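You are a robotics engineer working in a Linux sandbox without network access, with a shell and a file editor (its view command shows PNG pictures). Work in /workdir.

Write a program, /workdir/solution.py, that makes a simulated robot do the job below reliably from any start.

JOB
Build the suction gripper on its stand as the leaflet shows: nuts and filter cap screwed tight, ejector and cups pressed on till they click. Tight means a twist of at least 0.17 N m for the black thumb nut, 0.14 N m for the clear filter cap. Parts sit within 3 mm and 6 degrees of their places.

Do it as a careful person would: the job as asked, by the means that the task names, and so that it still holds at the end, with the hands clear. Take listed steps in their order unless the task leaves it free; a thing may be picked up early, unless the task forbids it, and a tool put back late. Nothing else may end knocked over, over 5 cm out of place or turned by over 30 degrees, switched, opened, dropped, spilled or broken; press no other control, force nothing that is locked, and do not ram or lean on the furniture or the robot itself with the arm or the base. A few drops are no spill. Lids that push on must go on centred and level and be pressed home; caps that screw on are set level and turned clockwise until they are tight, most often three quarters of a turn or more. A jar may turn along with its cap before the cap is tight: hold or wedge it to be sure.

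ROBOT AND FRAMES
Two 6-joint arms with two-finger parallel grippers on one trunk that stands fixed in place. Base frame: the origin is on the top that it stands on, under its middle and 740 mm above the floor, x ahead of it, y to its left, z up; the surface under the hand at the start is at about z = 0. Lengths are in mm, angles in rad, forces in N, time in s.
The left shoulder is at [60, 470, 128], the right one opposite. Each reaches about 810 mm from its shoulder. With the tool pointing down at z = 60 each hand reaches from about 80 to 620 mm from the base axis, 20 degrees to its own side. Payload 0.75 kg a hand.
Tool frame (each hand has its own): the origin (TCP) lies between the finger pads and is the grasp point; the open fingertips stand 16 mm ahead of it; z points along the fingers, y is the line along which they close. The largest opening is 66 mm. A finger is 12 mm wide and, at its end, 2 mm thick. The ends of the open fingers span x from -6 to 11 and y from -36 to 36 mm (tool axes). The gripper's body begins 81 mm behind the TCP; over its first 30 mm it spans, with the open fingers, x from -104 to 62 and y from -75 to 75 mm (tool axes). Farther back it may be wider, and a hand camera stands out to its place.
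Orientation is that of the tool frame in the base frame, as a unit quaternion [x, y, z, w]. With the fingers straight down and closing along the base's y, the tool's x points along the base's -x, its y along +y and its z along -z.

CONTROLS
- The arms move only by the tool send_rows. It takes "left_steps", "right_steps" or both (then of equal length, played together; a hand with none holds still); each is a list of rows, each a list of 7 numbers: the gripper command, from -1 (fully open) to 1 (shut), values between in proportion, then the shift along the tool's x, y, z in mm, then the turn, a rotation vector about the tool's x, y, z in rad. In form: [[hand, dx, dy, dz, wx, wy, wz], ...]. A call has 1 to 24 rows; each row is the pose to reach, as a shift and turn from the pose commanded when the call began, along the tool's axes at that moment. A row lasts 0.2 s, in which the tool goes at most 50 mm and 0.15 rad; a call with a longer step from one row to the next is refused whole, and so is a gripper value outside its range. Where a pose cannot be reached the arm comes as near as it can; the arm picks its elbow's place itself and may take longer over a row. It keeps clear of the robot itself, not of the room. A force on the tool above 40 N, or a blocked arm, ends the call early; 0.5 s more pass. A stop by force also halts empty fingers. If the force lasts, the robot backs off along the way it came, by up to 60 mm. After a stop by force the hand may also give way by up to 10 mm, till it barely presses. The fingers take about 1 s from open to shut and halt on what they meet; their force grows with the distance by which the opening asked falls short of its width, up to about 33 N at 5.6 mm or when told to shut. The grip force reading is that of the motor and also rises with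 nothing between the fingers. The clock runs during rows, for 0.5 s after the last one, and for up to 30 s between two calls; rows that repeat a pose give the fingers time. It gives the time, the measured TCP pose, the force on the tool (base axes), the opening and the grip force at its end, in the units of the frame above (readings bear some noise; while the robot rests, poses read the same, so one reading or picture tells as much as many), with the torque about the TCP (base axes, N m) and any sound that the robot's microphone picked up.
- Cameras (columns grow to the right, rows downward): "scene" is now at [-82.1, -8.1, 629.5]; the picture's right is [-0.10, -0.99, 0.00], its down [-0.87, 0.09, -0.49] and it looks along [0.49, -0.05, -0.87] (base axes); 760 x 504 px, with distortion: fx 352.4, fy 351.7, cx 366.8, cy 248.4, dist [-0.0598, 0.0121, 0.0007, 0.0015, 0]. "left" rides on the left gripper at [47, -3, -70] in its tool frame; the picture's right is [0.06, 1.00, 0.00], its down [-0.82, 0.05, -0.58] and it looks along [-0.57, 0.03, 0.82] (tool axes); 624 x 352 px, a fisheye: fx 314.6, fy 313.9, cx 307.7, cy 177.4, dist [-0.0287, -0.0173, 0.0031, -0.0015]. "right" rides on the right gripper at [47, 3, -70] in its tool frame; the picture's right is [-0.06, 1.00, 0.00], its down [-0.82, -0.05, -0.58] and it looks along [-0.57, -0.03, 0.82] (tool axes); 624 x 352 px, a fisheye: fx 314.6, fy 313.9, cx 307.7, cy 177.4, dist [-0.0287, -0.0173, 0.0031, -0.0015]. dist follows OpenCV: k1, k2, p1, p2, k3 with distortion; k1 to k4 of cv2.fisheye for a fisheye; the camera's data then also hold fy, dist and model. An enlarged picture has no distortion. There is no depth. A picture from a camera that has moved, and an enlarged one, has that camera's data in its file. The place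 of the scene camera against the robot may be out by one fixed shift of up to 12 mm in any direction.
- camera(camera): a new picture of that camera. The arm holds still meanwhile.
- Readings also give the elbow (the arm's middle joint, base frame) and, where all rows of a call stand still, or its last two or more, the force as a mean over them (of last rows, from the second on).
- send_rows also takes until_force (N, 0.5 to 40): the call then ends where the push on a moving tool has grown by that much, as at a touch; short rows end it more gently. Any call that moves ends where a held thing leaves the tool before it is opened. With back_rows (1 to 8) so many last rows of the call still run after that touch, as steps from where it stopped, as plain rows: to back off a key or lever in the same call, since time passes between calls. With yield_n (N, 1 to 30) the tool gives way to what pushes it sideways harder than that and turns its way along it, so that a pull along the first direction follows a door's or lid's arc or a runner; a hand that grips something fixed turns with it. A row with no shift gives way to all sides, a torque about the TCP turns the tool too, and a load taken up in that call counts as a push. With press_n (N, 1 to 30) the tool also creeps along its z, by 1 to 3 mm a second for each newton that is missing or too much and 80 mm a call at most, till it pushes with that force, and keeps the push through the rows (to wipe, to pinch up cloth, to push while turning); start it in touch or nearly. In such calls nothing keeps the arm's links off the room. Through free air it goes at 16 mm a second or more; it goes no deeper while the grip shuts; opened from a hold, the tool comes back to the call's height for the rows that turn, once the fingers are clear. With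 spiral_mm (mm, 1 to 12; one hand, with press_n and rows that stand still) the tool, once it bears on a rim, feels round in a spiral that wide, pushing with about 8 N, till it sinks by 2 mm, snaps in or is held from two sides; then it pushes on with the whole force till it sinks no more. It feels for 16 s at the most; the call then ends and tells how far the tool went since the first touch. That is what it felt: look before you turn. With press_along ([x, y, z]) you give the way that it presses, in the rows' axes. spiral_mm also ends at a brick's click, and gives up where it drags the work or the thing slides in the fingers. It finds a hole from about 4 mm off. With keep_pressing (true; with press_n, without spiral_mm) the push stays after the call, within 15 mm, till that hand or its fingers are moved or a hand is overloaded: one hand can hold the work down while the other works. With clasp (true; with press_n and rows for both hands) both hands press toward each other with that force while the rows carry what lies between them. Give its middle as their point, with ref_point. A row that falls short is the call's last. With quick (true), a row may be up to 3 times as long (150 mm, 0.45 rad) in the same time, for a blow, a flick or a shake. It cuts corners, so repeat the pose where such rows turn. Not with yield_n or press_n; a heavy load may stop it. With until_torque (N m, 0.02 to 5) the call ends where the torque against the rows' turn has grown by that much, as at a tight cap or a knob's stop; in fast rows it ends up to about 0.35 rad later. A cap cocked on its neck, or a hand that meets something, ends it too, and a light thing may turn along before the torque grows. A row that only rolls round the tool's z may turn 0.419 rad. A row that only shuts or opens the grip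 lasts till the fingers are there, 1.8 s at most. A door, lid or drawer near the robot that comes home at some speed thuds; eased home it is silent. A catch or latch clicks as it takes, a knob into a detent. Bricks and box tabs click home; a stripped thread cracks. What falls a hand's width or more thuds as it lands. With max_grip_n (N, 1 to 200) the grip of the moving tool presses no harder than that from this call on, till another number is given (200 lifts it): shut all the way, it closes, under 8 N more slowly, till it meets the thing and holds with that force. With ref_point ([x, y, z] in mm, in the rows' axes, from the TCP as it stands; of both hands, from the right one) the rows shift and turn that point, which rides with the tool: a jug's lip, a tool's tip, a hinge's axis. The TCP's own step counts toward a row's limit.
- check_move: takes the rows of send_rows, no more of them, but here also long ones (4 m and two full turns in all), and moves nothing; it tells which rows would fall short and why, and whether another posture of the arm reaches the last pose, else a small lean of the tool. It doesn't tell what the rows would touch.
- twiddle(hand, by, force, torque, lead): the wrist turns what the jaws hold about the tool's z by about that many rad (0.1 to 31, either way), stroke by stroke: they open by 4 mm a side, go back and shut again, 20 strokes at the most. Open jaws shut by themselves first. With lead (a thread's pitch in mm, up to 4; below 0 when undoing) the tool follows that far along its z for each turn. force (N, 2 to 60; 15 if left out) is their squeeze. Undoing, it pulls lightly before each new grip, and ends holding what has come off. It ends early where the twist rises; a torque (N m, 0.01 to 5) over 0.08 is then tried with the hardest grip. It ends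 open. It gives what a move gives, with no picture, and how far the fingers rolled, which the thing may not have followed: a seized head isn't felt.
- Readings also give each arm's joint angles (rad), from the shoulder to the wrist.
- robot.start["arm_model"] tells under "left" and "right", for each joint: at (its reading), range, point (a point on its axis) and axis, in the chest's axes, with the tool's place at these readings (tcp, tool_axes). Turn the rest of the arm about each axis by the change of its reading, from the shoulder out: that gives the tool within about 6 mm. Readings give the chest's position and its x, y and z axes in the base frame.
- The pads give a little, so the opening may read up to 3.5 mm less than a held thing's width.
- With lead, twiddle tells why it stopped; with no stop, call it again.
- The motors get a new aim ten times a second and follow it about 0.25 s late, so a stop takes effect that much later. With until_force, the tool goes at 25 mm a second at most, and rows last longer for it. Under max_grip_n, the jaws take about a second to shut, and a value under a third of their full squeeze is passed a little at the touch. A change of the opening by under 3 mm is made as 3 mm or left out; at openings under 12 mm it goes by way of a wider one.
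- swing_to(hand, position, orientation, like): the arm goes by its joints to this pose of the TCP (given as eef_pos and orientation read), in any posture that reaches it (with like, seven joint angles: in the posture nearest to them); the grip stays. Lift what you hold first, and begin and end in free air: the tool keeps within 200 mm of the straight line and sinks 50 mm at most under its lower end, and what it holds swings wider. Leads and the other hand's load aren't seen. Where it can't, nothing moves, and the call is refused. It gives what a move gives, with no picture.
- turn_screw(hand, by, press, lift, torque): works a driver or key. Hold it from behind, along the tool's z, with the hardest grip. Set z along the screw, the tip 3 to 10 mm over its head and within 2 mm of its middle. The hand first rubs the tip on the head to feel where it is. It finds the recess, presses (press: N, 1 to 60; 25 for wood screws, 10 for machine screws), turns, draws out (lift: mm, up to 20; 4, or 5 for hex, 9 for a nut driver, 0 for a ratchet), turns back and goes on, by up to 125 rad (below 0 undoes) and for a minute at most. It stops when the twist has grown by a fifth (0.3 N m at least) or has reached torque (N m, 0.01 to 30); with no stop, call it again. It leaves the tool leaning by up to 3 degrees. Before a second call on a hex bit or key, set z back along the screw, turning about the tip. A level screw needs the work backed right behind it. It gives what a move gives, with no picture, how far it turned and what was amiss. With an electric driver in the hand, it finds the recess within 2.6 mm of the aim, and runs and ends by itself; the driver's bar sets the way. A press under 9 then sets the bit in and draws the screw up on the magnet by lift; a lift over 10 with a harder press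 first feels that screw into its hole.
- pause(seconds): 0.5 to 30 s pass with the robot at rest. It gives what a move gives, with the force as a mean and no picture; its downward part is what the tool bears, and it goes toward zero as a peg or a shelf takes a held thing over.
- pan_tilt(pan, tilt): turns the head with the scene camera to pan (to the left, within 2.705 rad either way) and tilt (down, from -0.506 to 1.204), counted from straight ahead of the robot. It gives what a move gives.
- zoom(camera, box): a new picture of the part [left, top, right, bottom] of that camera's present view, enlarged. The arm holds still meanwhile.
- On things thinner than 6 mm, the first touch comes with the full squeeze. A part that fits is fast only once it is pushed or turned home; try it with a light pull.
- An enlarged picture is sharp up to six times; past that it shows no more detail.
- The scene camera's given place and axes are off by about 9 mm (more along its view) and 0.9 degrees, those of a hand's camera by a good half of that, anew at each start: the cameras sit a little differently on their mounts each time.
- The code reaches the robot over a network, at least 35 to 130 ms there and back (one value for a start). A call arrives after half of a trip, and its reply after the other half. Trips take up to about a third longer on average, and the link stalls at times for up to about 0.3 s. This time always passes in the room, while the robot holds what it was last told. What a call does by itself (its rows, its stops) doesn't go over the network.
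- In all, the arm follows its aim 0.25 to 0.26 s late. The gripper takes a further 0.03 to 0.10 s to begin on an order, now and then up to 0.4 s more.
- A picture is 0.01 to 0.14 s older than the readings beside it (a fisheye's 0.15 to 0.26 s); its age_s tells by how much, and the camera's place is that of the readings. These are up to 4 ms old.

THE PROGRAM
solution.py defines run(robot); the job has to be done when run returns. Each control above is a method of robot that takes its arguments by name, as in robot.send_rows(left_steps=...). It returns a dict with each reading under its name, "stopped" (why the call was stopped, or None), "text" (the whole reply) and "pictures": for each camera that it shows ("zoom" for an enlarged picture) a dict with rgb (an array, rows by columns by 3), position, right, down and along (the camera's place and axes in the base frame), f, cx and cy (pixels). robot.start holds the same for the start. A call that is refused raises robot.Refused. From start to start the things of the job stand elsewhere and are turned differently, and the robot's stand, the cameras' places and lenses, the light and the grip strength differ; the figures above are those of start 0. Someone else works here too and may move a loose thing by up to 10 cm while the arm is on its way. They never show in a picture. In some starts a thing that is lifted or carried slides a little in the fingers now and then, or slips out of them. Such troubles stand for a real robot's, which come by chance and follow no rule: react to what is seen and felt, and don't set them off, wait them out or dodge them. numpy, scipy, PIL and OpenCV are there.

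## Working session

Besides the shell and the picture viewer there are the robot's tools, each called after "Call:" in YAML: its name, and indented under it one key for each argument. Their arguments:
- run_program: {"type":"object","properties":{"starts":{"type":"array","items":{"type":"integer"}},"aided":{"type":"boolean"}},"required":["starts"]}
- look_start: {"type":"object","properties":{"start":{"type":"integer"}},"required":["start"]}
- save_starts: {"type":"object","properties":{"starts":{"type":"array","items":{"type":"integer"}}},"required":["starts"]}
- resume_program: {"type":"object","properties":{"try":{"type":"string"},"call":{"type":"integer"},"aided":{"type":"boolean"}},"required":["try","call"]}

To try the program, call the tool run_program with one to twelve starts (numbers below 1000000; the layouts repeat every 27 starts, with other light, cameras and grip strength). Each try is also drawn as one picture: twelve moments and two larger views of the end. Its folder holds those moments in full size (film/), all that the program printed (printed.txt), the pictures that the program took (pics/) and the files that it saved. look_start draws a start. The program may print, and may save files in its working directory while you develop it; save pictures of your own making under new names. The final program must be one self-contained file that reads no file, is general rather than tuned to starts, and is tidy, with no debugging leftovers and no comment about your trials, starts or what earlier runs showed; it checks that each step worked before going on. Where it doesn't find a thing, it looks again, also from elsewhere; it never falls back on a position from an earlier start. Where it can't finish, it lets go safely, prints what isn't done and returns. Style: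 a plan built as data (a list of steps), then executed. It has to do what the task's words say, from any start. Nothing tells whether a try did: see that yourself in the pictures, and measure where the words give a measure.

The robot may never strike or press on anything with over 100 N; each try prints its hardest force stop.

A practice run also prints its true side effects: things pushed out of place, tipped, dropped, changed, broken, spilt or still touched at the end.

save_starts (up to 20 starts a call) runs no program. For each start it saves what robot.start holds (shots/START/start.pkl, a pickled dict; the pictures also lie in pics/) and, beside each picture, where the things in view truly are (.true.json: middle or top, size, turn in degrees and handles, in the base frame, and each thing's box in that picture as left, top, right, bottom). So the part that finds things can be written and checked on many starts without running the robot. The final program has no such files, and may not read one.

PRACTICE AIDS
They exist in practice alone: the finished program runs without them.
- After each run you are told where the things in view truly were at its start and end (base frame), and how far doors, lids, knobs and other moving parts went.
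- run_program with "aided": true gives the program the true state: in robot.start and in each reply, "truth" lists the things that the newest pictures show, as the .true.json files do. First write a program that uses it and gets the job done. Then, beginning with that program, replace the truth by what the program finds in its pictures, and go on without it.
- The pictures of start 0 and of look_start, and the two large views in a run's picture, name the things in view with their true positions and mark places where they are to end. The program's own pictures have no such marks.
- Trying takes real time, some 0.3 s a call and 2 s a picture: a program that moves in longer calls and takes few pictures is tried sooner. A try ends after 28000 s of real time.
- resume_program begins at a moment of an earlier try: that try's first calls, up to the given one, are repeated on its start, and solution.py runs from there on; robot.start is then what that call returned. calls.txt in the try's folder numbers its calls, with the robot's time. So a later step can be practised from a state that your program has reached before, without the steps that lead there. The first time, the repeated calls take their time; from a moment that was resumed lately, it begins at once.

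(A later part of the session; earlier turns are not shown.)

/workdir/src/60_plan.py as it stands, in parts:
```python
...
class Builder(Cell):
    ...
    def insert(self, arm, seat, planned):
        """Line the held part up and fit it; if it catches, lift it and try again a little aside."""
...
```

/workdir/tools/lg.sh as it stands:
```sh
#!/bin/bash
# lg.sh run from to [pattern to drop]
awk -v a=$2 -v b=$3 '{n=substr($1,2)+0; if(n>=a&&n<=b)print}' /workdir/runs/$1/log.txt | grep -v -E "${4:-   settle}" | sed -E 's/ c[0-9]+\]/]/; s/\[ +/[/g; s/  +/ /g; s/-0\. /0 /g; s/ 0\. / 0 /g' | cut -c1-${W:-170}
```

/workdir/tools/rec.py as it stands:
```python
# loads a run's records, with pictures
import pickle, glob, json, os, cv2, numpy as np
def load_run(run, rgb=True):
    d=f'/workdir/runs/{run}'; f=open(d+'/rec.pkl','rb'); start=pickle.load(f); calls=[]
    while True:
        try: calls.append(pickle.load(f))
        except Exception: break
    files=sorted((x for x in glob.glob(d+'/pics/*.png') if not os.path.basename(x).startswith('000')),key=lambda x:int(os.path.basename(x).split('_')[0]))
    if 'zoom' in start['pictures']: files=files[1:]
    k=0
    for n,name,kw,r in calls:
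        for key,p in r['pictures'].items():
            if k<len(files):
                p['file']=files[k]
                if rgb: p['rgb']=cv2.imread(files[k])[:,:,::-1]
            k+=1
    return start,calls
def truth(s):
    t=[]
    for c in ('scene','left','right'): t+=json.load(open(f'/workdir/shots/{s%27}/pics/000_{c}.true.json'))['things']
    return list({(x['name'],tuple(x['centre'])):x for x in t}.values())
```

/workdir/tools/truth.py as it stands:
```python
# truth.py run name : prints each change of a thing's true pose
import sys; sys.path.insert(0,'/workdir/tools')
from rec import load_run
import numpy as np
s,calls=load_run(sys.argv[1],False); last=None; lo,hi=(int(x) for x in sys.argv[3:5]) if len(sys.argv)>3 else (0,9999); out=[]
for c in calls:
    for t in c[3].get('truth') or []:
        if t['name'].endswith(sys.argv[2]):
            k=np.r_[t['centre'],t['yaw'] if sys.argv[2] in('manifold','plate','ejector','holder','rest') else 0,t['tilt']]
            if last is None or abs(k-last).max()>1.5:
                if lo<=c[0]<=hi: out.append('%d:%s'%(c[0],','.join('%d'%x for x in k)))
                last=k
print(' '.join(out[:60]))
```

Call:
run_program:
  starts: [54,58,59,60,62,64,65,82,84,88,90,94]
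  aided: true

```text
start 54: the program ran to its end; ended at 1266 s after 742 calls; force stops 0; side effects: none; picture: runs/038_start54/film.png
truly, at the start (base frame, mm): blue manifold middle [228.0, 283.0, 23.0], turned -70.0 degrees; keeper plate middle [372.0, 337.0, 16.0], turned -95.0 degrees; white filter middle [394.0, -463.0, 11.0], turned 176.0 degrees; brass plunger middle [378.0, -38.0, 28.0], turned 132.0 degrees; brass plunger middle [69.0, -18.0, 28.0], turned -166.0 degrees; brass plunger middle [410.0, -103.0, 28.0], turned -139.0 degrees; brass plunger middle [275.0, -398.0, 28.0], turned -137.0 degrees; black thumb nut middle [186.0, -165.0, 8.0], turned 23.0 degrees; black thumb nut middle [204.0, -49.0, 8.0], turned 32.0 degrees; clear filter cap middle [470.0, -174.0, 18.0], turned 10.0 degrees; vacuum ejector middle [95.0, -278.0, 9.0], turned -141.0 degrees; red suction cup middle [201.0, -1.0, 10.0], turned 153.0 degrees; red suction cup middle [331.0, -416.0, 10.0], turned 6.0 degrees; red suction cup middle [213.0, -123.0, 10.0], turned -35.0 degrees; red suction cup middle [159.0, -59.0, 10.0], turned -91.0 degrees; leaflet middle [559.0, 80.0, 133.0], turned -97.0 degrees
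truly, at the end (base frame, mm): blue manifold middle [295.0, 29.0, 51.0], turned -90.0 degrees; keeper plate middle [294.0, 71.0, 55.0], turned 90.0 degrees; white filter middle [294.0, -72.0, 67.0], turned 131.0 degrees; brass plunger middle [310.0, 97.0, 64.0], turned -152.0 degrees; brass plunger middle [279.0, 47.0, 64.0], turned 14.0 degrees; brass plunger middle [311.0, 47.0, 64.0], turned -63.0 degrees; brass plunger middle [279.0, 97.0, 64.0], turned -1.0 degrees; black thumb nut middle [295.0, 11.0, 67.0], turned -99.0 degrees; black thumb nut middle [295.0, 133.0, 67.0], turned -107.0 degrees; clear filter cap middle [295.0, -72.0, 66.0], turned -75.0 degrees; vacuum ejector middle [294.0, -30.0, 68.0], turned -89.0 degrees; red suction cup middle [279.0, 46.0, 95.0], turned 169.0 degrees; red suction cup middle [311.0, 47.0, 95.0], turned 24.0 degrees; red suction cup middle [279.0, 97.0, 95.0], turned 169.0 degrees; red suction cup middle [310.0, 97.0, 95.0], turned 20.0 degrees; keeper rest middle [371.0, 337.0, 6.0], turned -95.0 degrees
The suction gripper is built.

start 58: the program ran to its end; ended at 1259 s after 721 calls; force stops 0; side effects: none; picture: runs/038_start58/film.png
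truly, at the start (base frame, mm): blue manifold middle [6.0, 293.0, 23.0], turned -12.0 degrees; keeper plate middle [286.0, 253.0, 16.0], turned -98.0 degrees; white filter middle [111.0, -12.0, 11.0], turned 108.0 degrees; brass plunger middle [400.0, -214.0, 28.0], turned 48.0 degrees; brass plunger middle [41.0, -127.0, 28.0], turned -128.0 degrees; brass plunger middle [-47.0, -129.0, 28.0], turned -140.0 degrees; brass plunger middle [486.0, -176.0, 28.0], turned -180.0 degrees; black thumb nut middle [96.0, -92.0, 8.0], turned 123.0 degrees; black thumb nut middle [277.0, 71.0, 8.0], turned -161.0 degrees; clear filter cap middle [342.0, -326.0, 18.0], turned -40.0 degrees; vacuum ejector middle [249.0, -455.0, 9.0], turned -179.0 degrees; red suction cup middle [123.0, 117.0, 14.0], turned -150.0 degrees; red suction cup middle [338.0, -419.0, 10.0], turned -180.0 degrees; red suction cup middle [259.0, 8.0, 10.0], turned -68.0 degrees; red suction cup middle [223.0, -222.0, 10.0], turned 112.0 degrees; leaflet middle [473.0, 135.0, 133.0], turned -96.0 degrees
truly, at the end (base frame, mm): blue manifold middle [195.0, 29.0, 51.0], turned -90.0 degrees; keeper plate middle [195.0, 71.0, 55.0], turned 90.0 degrees; white filter middle [194.0, -72.0, 67.0], turned 65.0 degrees; brass plunger middle [179.0, 47.0, 64.0], turned 123.0 degrees; brass plunger middle [211.0, 97.0, 64.0], turned -55.0 degrees; brass plunger middle [179.0, 97.0, 64.0], turned -109.0 degrees; brass plunger middle [211.0, 47.0, 64.0], turned -121.0 degrees; black thumb nut middle [195.0, 11.0, 66.0], turned 58.0 degrees; black thumb nut middle [195.0, 133.0, 66.0], turned -74.0 degrees; clear filter cap middle [194.0, -72.0, 66.0], turned 127.0 degrees; vacuum ejector middle [194.0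, -30.0, 68.0], turned -91.0 degrees; red suction cup middle [211.0, 46.0, 95.0], turned -55.0 degrees; red suction cup middle [179.0, 97.0, 95.0], turned -154.0 degrees; red suction cup middle [211.0, 96.0, 96.0], turned -41.0 degrees; red suction cup middle [179.0, 47.0, 96.0], turned -26.0 degrees; fittings holder middle [280.0, -260.0, 7.0], turned -90.0 degrees
The suction gripper is built.

start 59: the program ran to its end; ended at 1315 s after 750 calls; force stops 0; side effects: none; picture: runs/038_start59/film.png
truly, at the start (base frame, mm): blue manifold middle [216.0, 270.0, 23.0], turned 48.0 degrees; keeper plate middle [400.0, 215.0, 16.0], turned -104.0 degrees; white filter middle [446.0, -490.0, 11.0], turned -97.0 degrees; brass plunger middle [358.0, -32.0, 28.0], turned 131.0 degrees; brass plunger middle [556.0, -266.0, 28.0], turned -21.0 degrees; brass plunger middle [310.0, -539.0, 28.0], turned 97.0 degrees; brass plunger middle [119.0, 12.0, 28.0], turned 123.0 degrees; black thumb nut middle [358.0, -100.0, 8.0], turned 97.0 degrees; black thumb nut middle [265.0, -38.0, 20.0], turned 93.0 degrees; clear filter cap middle [205.0, -436.0, 18.0], turned 4.0 degrees; vacuum ejector middle [452.0, -397.0, 28.0], turned -6.0 degrees; red suction cup middle [147.0, -270.0, 10.0], turned 26.0 degrees; red suction cup middle [318.0, -436.0, 10.0], turned 108.0 degrees; red suction cup middle [369.0, -248.0, 24.0], turned 85.0 degrees; red suction cup middle [405.0, -138.0, 10.0], turned 91.0 degrees; plunger holder middle [260.0, -310.0, 9.0], turned -90.0 degrees
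truly, at the end (base frame, mm): blue manifold middle [295.0, -21.0, 51.0], turned -90.0 degrees; keeper plate middle [295.0, 22.0, 55.0], turned 90.0 degrees; white filter middle [295.0, -122.0, 67.0], turned -99.0 degrees; brass plunger middle [280.0, 47.0, 64.0], turned 158.0 degrees; brass plunger middle [311.0, -3.0, 64.0], turned -155.0 degrees; brass plunger middle [279.0, -3.0, 64.0], turned -127.0 degrees; brass plunger middle [312.0, 47.0, 64.0], turned -167.0 degrees; black thumb nut middle [295.0, -39.0, 66.0], turned -88.0 degrees; black thumb nut middle [296.0, 83.0, 66.0], turned 63.0 degrees; clear filter cap middle [295.0, -122.0, 66.0], turned 169.0 degrees; vacuum ejector middle [295.0, -80.0, 68.0], turned -90.0 degrees; red suction cup middle [312.0, -3.0, 95.0], turned -43.0 degrees; red suction cup middle [279.0, -3.0, 95.0], turned -169.0 degrees; red suction cup middle [280.0, 47.0, 95.0], turned 168.0 degrees; red suction cup middle [312.0, 47.0, 96.0], turned -40.0 degrees; fittings holder middle [385.0, -298.0, 7.0], turned -90.0 degrees
clear the stand: the nut isn't where it was
The suction gripper is built.

start 60: the program ran to its end; ended at 1434 s after 819 calls; force stops 0; side effects: none; picture: runs/038_start60/film.png
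truly, at the start (base frame, mm): blue manifold middle [130.0, 223.0, 23.0], turned 70.0 degrees; keeper plate middle [295.0, 326.0, 16.0], turned -106.0 degrees; white filter middle [191.0, -65.0, 11.0], turned -107.0 degrees; brass plunger middle [133.0, 22.0, 28.0], turned -77.0 degrees; brass plunger middle [215.0, 10.0, 28.0], turned 40.0 degrees; brass plunger middle [150.0, -328.0, 28.0], turned 45.0 degrees; brass plunger middle [231.0, -425.0, 28.0], turned 174.0 degrees; black thumb nut middle [307.0, -6.0, 20.0], turned -72.0 degrees; black thumb nut middle [475.0, -263.0, 8.0], turned 36.0 degrees; clear filter cap middle [194.0, -214.0, 18.0], turned -105.0 degrees; vacuum ejector middle [527.0, -133.0, 9.0], turned -30.0 degrees; red suction cup middle [323.0, -288.0, 10.0], turned 10.0 degrees; red suction cup middle [203.0, -121.0, 10.0], turned 1.0 degrees; red suction cup middle [402.0, -442.0, 10.0], turned -126.0 degrees; red suction cup middle [314.0, -130.0, 10.0], turned -105.0 degrees; fittings holder middle [380.0, -260.0, 7.0], turned -90.0 degrees
truly, at the end (base frame, mm): blue manifold middle [295.0, 29.0, 51.0], turned -90.0 degrees; keeper plate middle [295.0, 71.0, 55.0], turned -90.0 degrees; white filter middle [295.0, -72.0, 67.0], turned -146.0 degrees; brass plunger middle [311.0, 96.0, 64.0], turned 9.0 degrees; brass plunger middle [311.0, 46.0, 64.0], turned -24.0 degrees; brass plunger middle [279.0, 46.0, 64.0], turned 123.0 degrees; brass plunger middle [279.0, 96.0, 64.0], turned -24.0 degrees; black thumb nut middle [296.0, 133.0, 66.0], turned 31.0 degrees; black thumb nut middle [295.0, 11.0, 66.0], turned 36.0 degrees; clear filter cap middle [295.0, -72.0, 66.0], turned -86.0 degrees; vacuum ejector middle [295.0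, -30.0, 68.0], turned -90.0 degrees; red suction cup middle [311.0, 46.0, 95.0], turned -44.0 degrees; red suction cup middle [312.0, 96.0, 96.0], turned -44.0 degrees; red suction cup middle [280.0, 96.0, 96.0], turned -174.0 degrees; red suction cup middle [279.0, 46.0, 95.0], turned -154.0 degrees; keeper rest middle [295.0, 326.0, 6.0], turned -106.0 degrees
The suction gripper is built.

start 62: the program ran to its end; ended at 1471 s after 828 calls; force stops 0; side effects: none; picture: runs/038_start62/film.png
truly, at the start (base frame, mm): blue manifold middle [133.0, 245.0, 23.0], turned -82.0 degrees; keeper plate middle [330.0, 350.0, 16.0], turned -59.0 degrees; white filter middle [197.0, -39.0, 11.0], turned 69.0 degrees; brass plunger middle [463.0, -187.0, 28.0], turned 134.0 degrees; brass plunger middle [262.0, -440.0, 28.0], turned 98.0 degrees; brass plunger middle [69.0, -66.0, 28.0], turned 142.0 degrees; brass plunger middle [279.0, -133.0, 28.0], turned 162.0 degrees; black thumb nut middle [214.0, 132.0, 8.0], turned 56.0 degrees; black thumb nut middle [154.0, -31.0, 8.0], turned -127.0 degrees; clear filter cap middle [438.0, -346.0, 18.0], turned 171.0 degrees; vacuum ejector middle [395.0, -77.0, 9.0], turned 47.0 degrees; red suction cup middle [169.0, 19.0, 10.0], turned 162.0 degrees; red suction cup middle [363.0, -97.0, 14.0], turned -78.0 degrees; red suction cup middle [174.0, -379.0, 10.0], turned 35.0 degrees; red suction cup middle [186.0, -235.0, 10.0], turned -68.0 degrees; leaflet middle [560.0, 78.0, 133.0], turned -90.0 degrees
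truly, at the end (base frame, mm): blue manifold middle [295.0, 29.0, 51.0], turned -90.0 degrees; keeper plate middle [295.0, 72.0, 55.0], turned 90.0 degrees; white filter middle [295.0, -72.0, 67.0], turned 53.0 degrees; brass plunger middle [311.0, 47.0, 64.0], turned 57.0 degrees; brass plunger middle [279.0, 47.0, 64.0], turned -81.0 degrees; brass plunger middle [311.0, 97.0, 64.0], turned 46.0 degrees; brass plunger middle [279.0, 97.0, 64.0], turned 75.0 degrees; black thumb nut middle [295.0, 11.0, 66.0], turned 110.0 degrees; black thumb nut middle [295.0, 133.0, 67.0], turned 130.0 degrees; clear filter cap middle [295.0, -72.0, 66.0], turned 24.0 degrees; vacuum ejector middle [294.0, -30.0, 69.0], turned -90.0 degrees; red suction cup middle [279.0, 48.0, 95.0], turned -175.0 degrees; red suction cup middle [279.0, 97.0, 95.0], turned -65.0 degrees; red suction cup middle [311.0, 47.0, 96.0], turned -41.0 degrees; red suction cup middle [311.0, 97.0, 95.0], turned 20.0 degrees; keeper rest middle [330.0, 349.0, 6.0], turned -59.0 degrees
clear the stand: the cup slipped out of the fingers
The suction gripper is built.

start 64: the program ran to its end; ended at 1586 s after 894 calls; force stops 0; side effects: none; picture: runs/038_start64/film.png
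truly, at the start (base frame, mm): blue manifold middle [125.0, 260.0, 23.0], turned -22.0 degrees; keeper plate middle [362.0, 364.0, 16.0], turned -118.0 degrees; white filter middle [173.0, -82.0, 11.0], turned 39.0 degrees; brass plunger middle [178.0, -368.0, 28.0], turned 29.0 degrees; brass plunger middle [286.0, -95.0, 32.0], turned 108.0 degrees; brass plunger middle [584.0, -385.0, 28.0], turned 30.0 degrees; brass plunger middle [348.0, -84.0, 28.0], turned 96.0 degrees; black thumb nut middle [182.0, -14.0, 8.0], turned -72.0 degrees; black thumb nut middle [163.0, -292.0, 8.0], turned 176.0 degrees; clear filter cap middle [240.0, -385.0, 18.0], turned 47.0 degrees; vacuum ejector middle [548.0, -205.0, 9.0], turned 159.0 degrees; red suction cup middle [363.0, 21.0, 10.0], turned 170.0 degrees; red suction cup middle [232.0, -115.0, 10.0], turned -5.0 degrees; red suction cup middle [320.0, -255.0, 10.0], turned -95.0 degrees; red suction cup middle [322.0, -144.0, 10.0], turned 143.0 degrees; keeper rest middle [362.0, 364.0, 6.0], turned -118.0 degrees
truly, at the end (base frame, mm): blue manifold middle [295.0, 28.0, 51.0], turned -90.0 degrees; keeper plate middle [295.0, 71.0, 55.0], turned 90.0 degrees; white filter middle [296.0, -72.0, 67.0], turned -82.0 degrees; brass plunger middle [279.0, 47.0, 64.0], turned -137.0 degrees; brass plunger middle [311.0, 47.0, 64.0], turned -147.0 degrees; brass plunger middle [279.0, 96.0, 64.0], turned -7.0 degrees; brass plunger middle [311.0, 96.0, 64.0], turned 97.0 degrees; black thumb nut middle [295.0, 132.0, 66.0], turned -14.0 degrees; black thumb nut middle [295.0, 10.0, 66.0], turned 22.0 degrees; clear filter cap middle [295.0, -73.0, 66.0], turned 151.0 degrees; vacuum ejector middle [294.0, -31.0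, 69.0], turned -90.0 degrees; red suction cup middle [279.0, 96.0, 95.0], turned -152.0 degrees; red suction cup middle [311.0, 96.0, 95.0], turned 35.0 degrees; red suction cup middle [311.0, 46.0, 95.0], turned -42.0 degrees; red suction cup middle [279.0, 47.0, 95.0], turned -154.0 degrees; keeper rest middle [362.0, 364.0, 6.0], turned -118.0 degrees
The suction gripper is built.

start 65: the program ran to its end; ended at 1439 s after 818 calls; force stops 0; side effects: none; picture: runs/038_start65/film.png
truly, at the start (base frame, mm): blue manifold middle [193.0, 309.0, 23.0], turned -95.0 degrees; keeper plate middle [346.0, 361.0, 16.0], turned -107.0 degrees; white filter middle [475.0, -376.0, 11.0], turned 101.0 degrees; brass plunger middle [196.0, 51.0, 28.0], turned -59.0 degrees; brass plunger middle [154.0, 47.0, 28.0], turned 152.0 degrees; brass plunger middle [133.0, -3.0, 28.0], turned 120.0 degrees; brass plunger middle [398.0, -11.0, 28.0], turned 58.0 degrees; black thumb nut middle [434.0, -255.0, 8.0], turned 3.0 degrees; black thumb nut middle [305.0, -439.0, 8.0], turned 89.0 degrees; clear filter cap middle [181.0, -182.0, 18.0], turned -147.0 degrees; vacuum ejector middle [326.0, -368.0, 9.0], turned 49.0 degrees; red suction cup middle [150.0, -346.0, 10.0], turned 109.0 degrees; red suction cup middle [201.0, -56.0, 10.0], turned 128.0 degrees; red suction cup middle [359.0, -64.0, 10.0], turned 119.0 degrees; red suction cup middle [343.0, -134.0, 10.0], turned 115.0 degrees; fittings holder middle [380.0, -260.0, 7.0], turned -90.0 degrees
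truly, at the end (base frame, mm): blue manifold middle [295.0, 29.0, 51.0], turned -90.0 degrees; keeper plate middle [294.0, 72.0, 55.0], turned 90.0 degrees; white filter middle [295.0, -72.0, 67.0], turned -22.0 degrees; brass plunger middle [311.0, 97.0, 64.0], turned -59.0 degrees; brass plunger middle [279.0, 97.0, 64.0], turned 1.0 degrees; brass plunger middle [311.0, 47.0, 64.0], turned -59.0 degrees; brass plunger middle [279.0, 47.0, 64.0], turned 72.0 degrees; black thumb nut middle [295.0, 11.0, 67.0], turned -89.0 degrees; black thumb nut middle [295.0, 133.0, 66.0], turned -106.0 degrees; clear filter cap middle [295.0, -72.0, 66.0], turned 7.0 degrees; vacuum ejector middle [294.0, -30.0, 69.0], turned -90.0 degrees; red suction cup middle [311.0, 47.0, 95.0], turned 49.0 degrees; red suction cup middle [311.0, 97.0, 95.0], turned 169.0 degrees; red suction cup middle [279.0, 97.0, 95.0], turned -76.0 degrees; red suction cup middle [278.0, 47.0, 96.0], turned -147.0 degrees; keeper rest middle [345.0, 361.0, 6.0], turned -107.0 degrees
press on cup 2: the cup isn't where it was
The suction gripper is built.

start 82: the program ran to its end; ended at 1390 s after 814 calls; force stops 0; side effects: none; picture: runs/038_start82/film.png
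truly, at the start (base frame, mm): blue manifold middle [196.0, 223.0, 23.0], turned 52.0 degrees; keeper plate middle [351.0, 290.0, 16.0], turned -76.0 degrees; white filter middle [443.0, -279.0, 11.0], turned -1.0 degrees; brass plunger middle [203.0, 49.0, 28.0], turned -46.0 degrees; brass plunger middle [144.0, -261.0, 28.0], turned -65.0 degrees; brass plunger middle [240.0, -388.0, 28.0], turned -113.0 degrees; brass plunger middle [387.0, -455.0, 28.0], turned -2.0 degrees; black thumb nut middle [445.0, -363.0, 8.0], turned -141.0 degrees; black thumb nut middle [318.0, 7.0, 20.0], turned -126.0 degrees; clear filter cap middle [362.0, -191.0, 32.0], turned 13.0 degrees; vacuum ejector middle [525.0, -130.0, 9.0], turned 56.0 degrees; red suction cup middle [298.0, -137.0, 10.0], turned 141.0 degrees; red suction cup middle [202.0, -162.0, 10.0], turned 41.0 degrees; red suction cup middle [252.0, -111.0, 10.0], turned -159.0 degrees; red suction cup middle [158.0, -310.0, 10.0], turned 22.0 degrees; leaflet middle [514.0, 152.0, 133.0], turned -89.0 degrees
truly, at the end (base frame, mm): blue manifold middle [295.0, 29.0, 51.0], turned -90.0 degrees; keeper plate middle [295.0, 71.0, 55.0], turned 90.0 degrees; white filter middle [295.0, -72.0, 67.0], turned -55.0 degrees; brass plunger middle [311.0, 96.0, 64.0], turned 133.0 degrees; brass plunger middle [279.0, 96.0, 64.0], turned 34.0 degrees; brass plunger middle [279.0, 46.0, 64.0], turned 36.0 degrees; brass plunger middle [311.0, 46.0, 64.0], turned -3.0 degrees; black thumb nut middle [295.0, 11.0, 66.0], turned 97.0 degrees; black thumb nut middle [295.0, 133.0, 66.0], turned 69.0 degrees; clear filter cap middle [295.0, -72.0, 66.0], turned -63.0 degrees; vacuum ejector middle [295.0, -30.0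, 68.0], turned -90.0 degrees; red suction cup middle [311.0, 46.0, 95.0], turned 23.0 degrees; red suction cup middle [279.0, 46.0, 96.0], turned 170.0 degrees; red suction cup middle [279.0, 96.0, 95.0], turned 161.0 degrees; red suction cup middle [312.0, 96.0, 95.0], turned 6.0 degrees; keeper rest middle [351.0, 289.0, 6.0], turned -76.0 degrees
The suction gripper is built.

start 84: the program ran to its end; ended at 1280 s after 749 calls; force stops 0; side effects: none; picture: runs/038_start84/film.png
truly, at the start (base frame, mm): blue manifold middle [75.0, 235.0, 23.0], turned -104.0 degrees; keeper plate middle [227.0, 306.0, 16.0], turned -127.0 degrees; white filter middle [330.0, -162.0, 11.0], turned 82.0 degrees; brass plunger middle [95.0, -42.0, 28.0], turned -163.0 degrees; brass plunger middle [395.0, -218.0, 28.0], turned -71.0 degrees; brass plunger middle [46.0, -66.0, 28.0], turned 167.0 degrees; brass plunger middle [297.0, -463.0, 28.0], turned -155.0 degrees; black thumb nut middle [272.0, -187.0, 8.0], turned -147.0 degrees; black thumb nut middle [382.0, -459.0, 8.0], turned 170.0 degrees; clear filter cap middle [348.0, -21.0, 18.0], turned 131.0 degrees; vacuum ejector middle [85.0, -302.0, 9.0], turned -20.0 degrees; red suction cup middle [130.0, -138.0, 10.0], turned 104.0 degrees; red suction cup middle [286.0, -355.0, 10.0], turned -11.0 degrees; red suction cup middle [187.0, -176.0, 10.0], turned 40.0 degrees; red suction cup middle [333.0, -416.0, 24.0], turned 24.0 degrees; fittings holder middle [330.0, -310.0, 7.0], turned -90.0 degrees
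truly, at the end (base frame, mm): blue manifold middle [245.0, -21.0, 51.0], turned -90.0 degrees; keeper plate middle [245.0, 22.0, 55.0], turned 90.0 degrees; white filter middle [246.0, -122.0, 67.0], turned 25.0 degrees; brass plunger middle [261.0, -3.0, 64.0], turned 61.0 degrees; brass plunger middle [261.0, 47.0, 64.0], turned 58.0 degrees; brass plunger middle [230.0, -3.0, 64.0], turned 90.0 degrees; brass plunger middle [230.0, 47.0, 64.0], turned 37.0 degrees; black thumb nut middle [245.0, -39.0, 66.0], turned 164.0 degrees; black thumb nut middle [246.0, 83.0, 66.0], turned 151.0 degrees; clear filter cap middle [245.0, -122.0, 66.0], turned -36.0 degrees; vacuum ejector middle [245.0, -80.0, 68.0], turned -90.0 degrees; red suction cup middle [230.0, -3.0, 95.0], turned -175.0 degrees; red suction cup middle [262.0, -3.0, 95.0], turned 132.0 degrees; red suction cup middle [261.0, 47.0, 95.0], turned 57.0 degrees; red suction cup middle [230.0, 47.0, 95.0], turned -149.0 degrees; fittings holder middle [331.0, -310.0, 7.0], turned -90.0 degrees
The suction gripper is built.

start 88: the program ran to its end; ended at 1364 s after 764 calls; force stops 0; side effects: none; picture: runs/038_start88/film.png
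truly, at the start (base frame, mm): blue manifold middle [88.0, 183.0, 23.0], turned 151.0 degrees; keeper plate middle [391.0, 290.0, 16.0], turned -69.0 degrees; white filter middle [182.0, -79.0, 11.0], turned -149.0 degrees; brass plunger middle [139.0, 57.0, 28.0], turned -162.0 degrees; brass plunger middle [458.0, -327.0, 28.0], turned 71.0 degrees; brass plunger middle [420.0, -55.0, 28.0], turned 132.0 degrees; brass plunger middle [218.0, -156.0, 28.0], turned 125.0 degrees; black thumb nut middle [414.0, 15.0, 8.0], turned -167.0 degrees; black thumb nut middle [325.0, -318.0, 22.0], turned -9.0 degrees; clear filter cap middle [172.0, -216.0, 18.0], turned -17.0 degrees; vacuum ejector middle [159.0, -5.0, 9.0], turned -170.0 degrees; red suction cup middle [382.0, -90.0, 10.0], turned -75.0 degrees; red suction cup middle [190.0, 65.0, 10.0], turned 74.0 degrees; red suction cup middle [304.0, -434.0, 10.0], turned -20.0 degrees; red suction cup middle [141.0, -347.0, 10.0], turned 166.0 degrees; leaflet middle [570.0, 72.0, 133.0], turned -93.0 degrees
truly, at the end (base frame, mm): blue manifold middle [295.0, 28.0, 51.0], turned -90.0 degrees; keeper plate middle [295.0, 71.0, 55.0], turned 90.0 degrees; white filter middle [294.0, -73.0, 67.0], turned 152.0 degrees; brass plunger middle [311.0, 96.0, 64.0], turned 63.0 degrees; brass plunger middle [311.0, 46.0, 64.0], turned -32.0 degrees; brass plunger middle [279.0, 96.0, 64.0], turned -154.0 degrees; brass plunger middle [279.0, 47.0, 64.0], turned 123.0 degrees; black thumb nut middle [295.0, 132.0, 66.0], turned -93.0 degrees; black thumb nut middle [295.0, 10.0, 66.0], turned -44.0 degrees; clear filter cap middle [295.0, -73.0, 66.0], turned 12.0 degrees; vacuum ejector middle [294.0, -31.0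, 68.0], turned -90.0 degrees; red suction cup middle [279.0, 47.0, 95.0], turned -178.0 degrees; red suction cup middle [279.0, 96.0, 96.0], turned -132.0 degrees; red suction cup middle [311.0, 96.0, 96.0], turned -44.0 degrees; red suction cup middle [311.0, 46.0, 95.0], turned 49.0 degrees; fittings holder middle [366.0, -279.0, 7.0], turned -106.0 degrees
set the manifold on the stand: the manifold slipped out of the fingers
The suction gripper is built.

start 90: the program ran to its end; ended at 1009 s after 491 calls; force stops 0; side effects: none; picture: runs/038_start90/film.png
truly, at the start (base frame, mm): blue manifold middle [124.0, 278.0, 23.0], turned 171.0 degrees; keeper plate middle [324.0, 278.0, 16.0], turned -88.0 degrees; white filter middle [350.0, -95.0, 11.0], turned -20.0 degrees; brass plunger middle [165.0, 161.0, 28.0], turned 124.0 degrees; brass plunger middle [80.0, -268.0, 28.0], turned 102.0 degrees; brass plunger middle [489.0, -204.0, 28.0], turned 31.0 degrees; brass plunger middle [444.0, -206.0, 28.0], turned -112.0 degrees; black thumb nut middle [175.0, -19.0, 8.0], turned -64.0 degrees; black thumb nut middle [351.0, -417.0, 8.0], turned 167.0 degrees; clear filter cap middle [324.0, -22.0, 18.0], turned -137.0 degrees; vacuum ejector middle [517.0, -313.0, 9.0], turned -44.0 degrees; red suction cup middle [108.0, 42.0, 10.0], turned -177.0 degrees; red suction cup middle [262.0, -336.0, 10.0], turned 148.0 degrees; red suction cup middle [319.0, -185.0, 24.0], turned 103.0 degrees; red suction cup middle [200.0, -117.0, 10.0], turned 62.0 degrees; leaflet middle [514.0, 93.0, 133.0], turned -85.0 degrees
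truly, at the end (base frame, mm): blue manifold middle [245.0, 29.0, 51.0], turned -90.0 degrees; keeper plate middle [324.0, 278.0, 16.0], turned -88.0 degrees; white filter middle [350.0, -95.0, 11.0], turned -20.0 degrees; brass plunger middle [262.0, 97.0, 64.0], turned -27.0 degrees; brass plunger middle [106.0, -18.0, 7.0], turned -154.0 degrees; brass plunger middle [230.0, 97.0, 64.0], turned -89.0 degrees; brass plunger middle [262.0, 47.0, 64.0], turned -67.0 degrees; black thumb nut middle [132.0, -31.0, 8.0], turned -65.0 degrees; black thumb nut middle [351.0, -417.0, 8.0], turned 167.0 degrees; clear filter cap middle [324.0, -22.0, 18.0], turned -137.0 degrees; vacuum ejector middle [517.0, -313.0, 9.0], turned -44.0 degrees; red suction cup middle [108.0, 42.0, 10.0], turned -177.0 degrees; red suction cup middle [262.0, -336.0, 10.0], turned 148.0 degrees; red suction cup middle [319.0, -185.0, 24.0], turned 103.0 degrees; red suction cup middle [199.0, -126.0, 10.0], turned -18.0 degrees; keeper rest middle [324.0, 278.0, 6.0], turned -88.0 degrees
clear the stand: the cup slipped out of the fingers
put in plunger 4: the plunger slipped out of the fingers
put in plunger 4: there is no way to get hold of the plunger
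put in plunger 4: no plunger is to be seen
put in plunger 4: there is no way to get hold of the plunger
put in plunger 4: there is no way to get hold of the plunger
put in plunger 4: there is no way to get hold of the plunger
put in plunger 4: there is no way to get hold of the plunger
put in plunger 4: there is no way to get hold of the plunger
Not done: put in plunger 4; lay on the keeper plate; set on nut 1; set on nut 2; screw nut 1 tight; screw nut 2 tight; put on the filter; set on the filter cap; screw the filter cap tight; press in the ejector; press on cup 1; press on cup 2; press on cup 3; press on cup 4; take the hands clear

start 94: the program ran to its end; ended at 1525 s after 865 calls; force stops 0; side effects: none; picture: runs/038_start94/film.png
truly, at the start (base frame, mm): blue manifold middle [183.0, 263.0, 23.0], turned 19.0 degrees; keeper plate middle [374.0, 314.0, 16.0], turned -90.0 degrees; white filter middle [385.0, -21.0, 11.0], turned -129.0 degrees; brass plunger middle [116.0, -257.0, 28.0], turned -109.0 degrees; brass plunger middle [182.0, -317.0, 28.0], turned 74.0 degrees; brass plunger middle [162.0, -22.0, 28.0], turned 80.0 degrees; brass plunger middle [71.0, -153.0, 28.0], turned -164.0 degrees; black thumb nut middle [442.0, -423.0, 8.0], turned -31.0 degrees; black thumb nut middle [354.0, 111.0, 12.0], turned 81.0 degrees; clear filter cap middle [443.0, -312.0, 18.0], turned -127.0 degrees; vacuum ejector middle [291.0, -475.0, 9.0], turned -10.0 degrees; red suction cup middle [199.0, -141.0, 10.0], turned 49.0 degrees; red suction cup middle [283.0, -375.0, 10.0], turned -160.0 degrees; red suction cup middle [345.0, -401.0, 10.0], turned -100.0 degrees; red suction cup middle [383.0, -108.0, 10.0], turned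 -8.0 degrees; keeper rest middle [374.0, 314.0, 6.0], turned -90.0 degrees
truly, at the end (base frame, mm): blue manifold middle [295.0, 29.0, 51.0], turned -90.0 degrees; keeper plate middle [295.0, 71.0, 55.0], turned -90.0 degrees; white filter middle [295.0, -72.0, 67.0], turned -40.0 degrees; brass plunger middle [280.0, 97.0, 64.0], turned -18.0 degrees; brass plunger middle [279.0, 47.0, 64.0], turned -140.0 degrees; brass plunger middle [311.0, 97.0, 64.0], turned 93.0 degrees; brass plunger middle [311.0, 47.0, 64.0], turned 166.0 degrees; black thumb nut middle [296.0, 133.0, 67.0], turned -32.0 degrees; black thumb nut middle [295.0, 11.0, 66.0], turned -126.0 degrees; clear filter cap middle [294.0, -72.0, 66.0], turned 60.0 degrees; vacuum ejector middle [294.0, -30.0, 68.0], turned -90.0 degrees; red suction cup middle [280.0, 97.0, 95.0], turned -168.0 degrees; red suction cup middle [279.0, 47.0, 95.0], turned 168.0 degrees; red suction cup middle [311.0, 46.0, 95.0], turned 38.0 degrees; red suction cup middle [311.0, 97.0, 95.0], turned 4.0 degrees; keeper rest middle [374.0, 314.0, 6.0], turned -90.0 degrees
press on cup 4: the cup isn't where it was
The suction gripper is built.
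```

```bash
cd /workdir; cp -r src /tmp/src_038; grep -n "TROUBLE" runs/038_start90/log.txt | cut -c1-100; tools/lg.sh 038_start90 190 300 "settle|localise|  lower|  move|follow|at grip" | cut -c1-200 | tail -32; for r in 88 59; do python3 tools/truth.py 038_start$r fittings; grep TROUBLE runs/038_start$r/log.txt; done; python3 tools/truth.py 038_start88 manifold
```

```text
50:[57 92s c12] TROUBLE the cup slipped out of the fingers 
217:[193 312s c27] TROUBLE the plunger slipped out of the fingers 
239:[228 392s c41] TROUBLE there is no way to get hold of the plunger 
318:[343 710s c68] TROUBLE no plunger is to be seen 
376:[419 903s c90] TROUBLE there is no way to get hold of the plunger 
383:[434 926s c96] TROUBLE there is no way to get hold of the plunger 
390:[449 950s c103] TROUBLE there is no way to get hold of the plunger 
397:[464 974s c109] TROUBLE there is no way to get hold of the plunger 
404:[479 997s c115] TROUBLE there is no way to get hold of the plunger 
[190 307s] shut 8.70 [1.7 0.6 -0.2 0 0 0 ]
[191 307s] held plunger [57.7] [0.1 0 0.5 0 -0.8 0 ] TRUE+1.9,-0.1,+0.4/t1~0
[193 312s] STOPPED send_rows stopped in row 10 (right hand): the held thing left the tool; the commanded pose is now the measured one
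[193 312s] TEXT send_rows stopped in row 10 (right hand): the held thing left the tool; the commanded pose is now the measured one
[193 312s] TROUBLE the plunger slipped out of the fingers 
[204 319s] survey [('leaflet', 0.92, [515.0, 93.0, 132.0]), ('wide tray', 1.01, [188.0, -287.0, 9.0]), ('long tray', 1.01, [329.0, -260.0, 7.0]), ('keeper', 0.8, [323.0, 
[204 319s] STEP 6 put in plunger 4
[228 392s] plan left plunger inf [105. -16. 6.] final w 9.60 tilts [86, 180]
[228 392s] TROUBLE there is no way to get hold of the plunger 
[239 401s] survey [('leaflet', 0.92, [515.0, 93.0, 132.0]), ('wide tray', 1.01, [188.0, -287.0, 9.0]), ('long tray', 1.01, [329.0, -260.0, 7.0]), ('keeper', 0.8, [323.0, 
[239 401s] STEP 6 put in plunger 4

[37 59s c10] TROUBLE the manifold slipped out of the fingers 

[73 132s c21] TROUBLE the nut isn't where it was 
1:88,183,23,151,0 37:86,181,23,155,0 59:86,182,79,155,0 60:298,29,104,-90,0 61:294,28,94,-90,0 63:295,30,74,-90,0 64:296,29,77,-90,0 66:295,28,70,-90,0 67:296,28,68,-90,1 69:296,27,66,-90,0 70:295,28,62,-90,0 71:295,28,57,-90,0 72:295,28,52,-90,0
```

```bash
cd /workdir; ls runs/038_start90/dbg | awk -F_ '$1>=190 && $1<=260' | tr '\n' ' '; python3 - <<'E'
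import cv2
a=cv2.imread('/workdir/runs/038_start90/dbg/0239_survey.jpg'); print(a.shape)
cv2.imwrite('/tmp/a.png',a)
E
python3 - <<'E'
import sys; sys.path.insert(0,'/workdir/tools')
from rec import load_run
for r in ('038_start88','038_start59'):
    s,c=load_run(r,False); last=None
    for n,name,kw,d in c:
        for t in d.get('truth') or []:
            if 'fittings' in t['name']:
                v=(tuple(round(x) for x in t['centre']),round(t.get('turn',0)))
                if last is None or max(abs(a-b) for a,b in zip(v[0],last[0]))>1: print(r,n,name,v); last=v
E
```

```text
0191_plunger.jpg 0204_survey.jpg 0207_search.jpg 0209_search.jpg 0214_search.jpg 0216_search.jpg 0221_search.jpg 0223_search.jpg 0228_search.jpg 0239_survey.jpg 0242_search.jpg 0244_search.jpg 0246_search.jpg 0251_search.jpg 0256_search.jpg 0258_search.jpg (1153, 2053, 3)
038_start88 1 send_rows ((366, -279, 7), 0)
038_start59 2 send_rows ((387, -298, 7), 0)
038_start59 607 send_rows ((385, -298, 7), 0)
```

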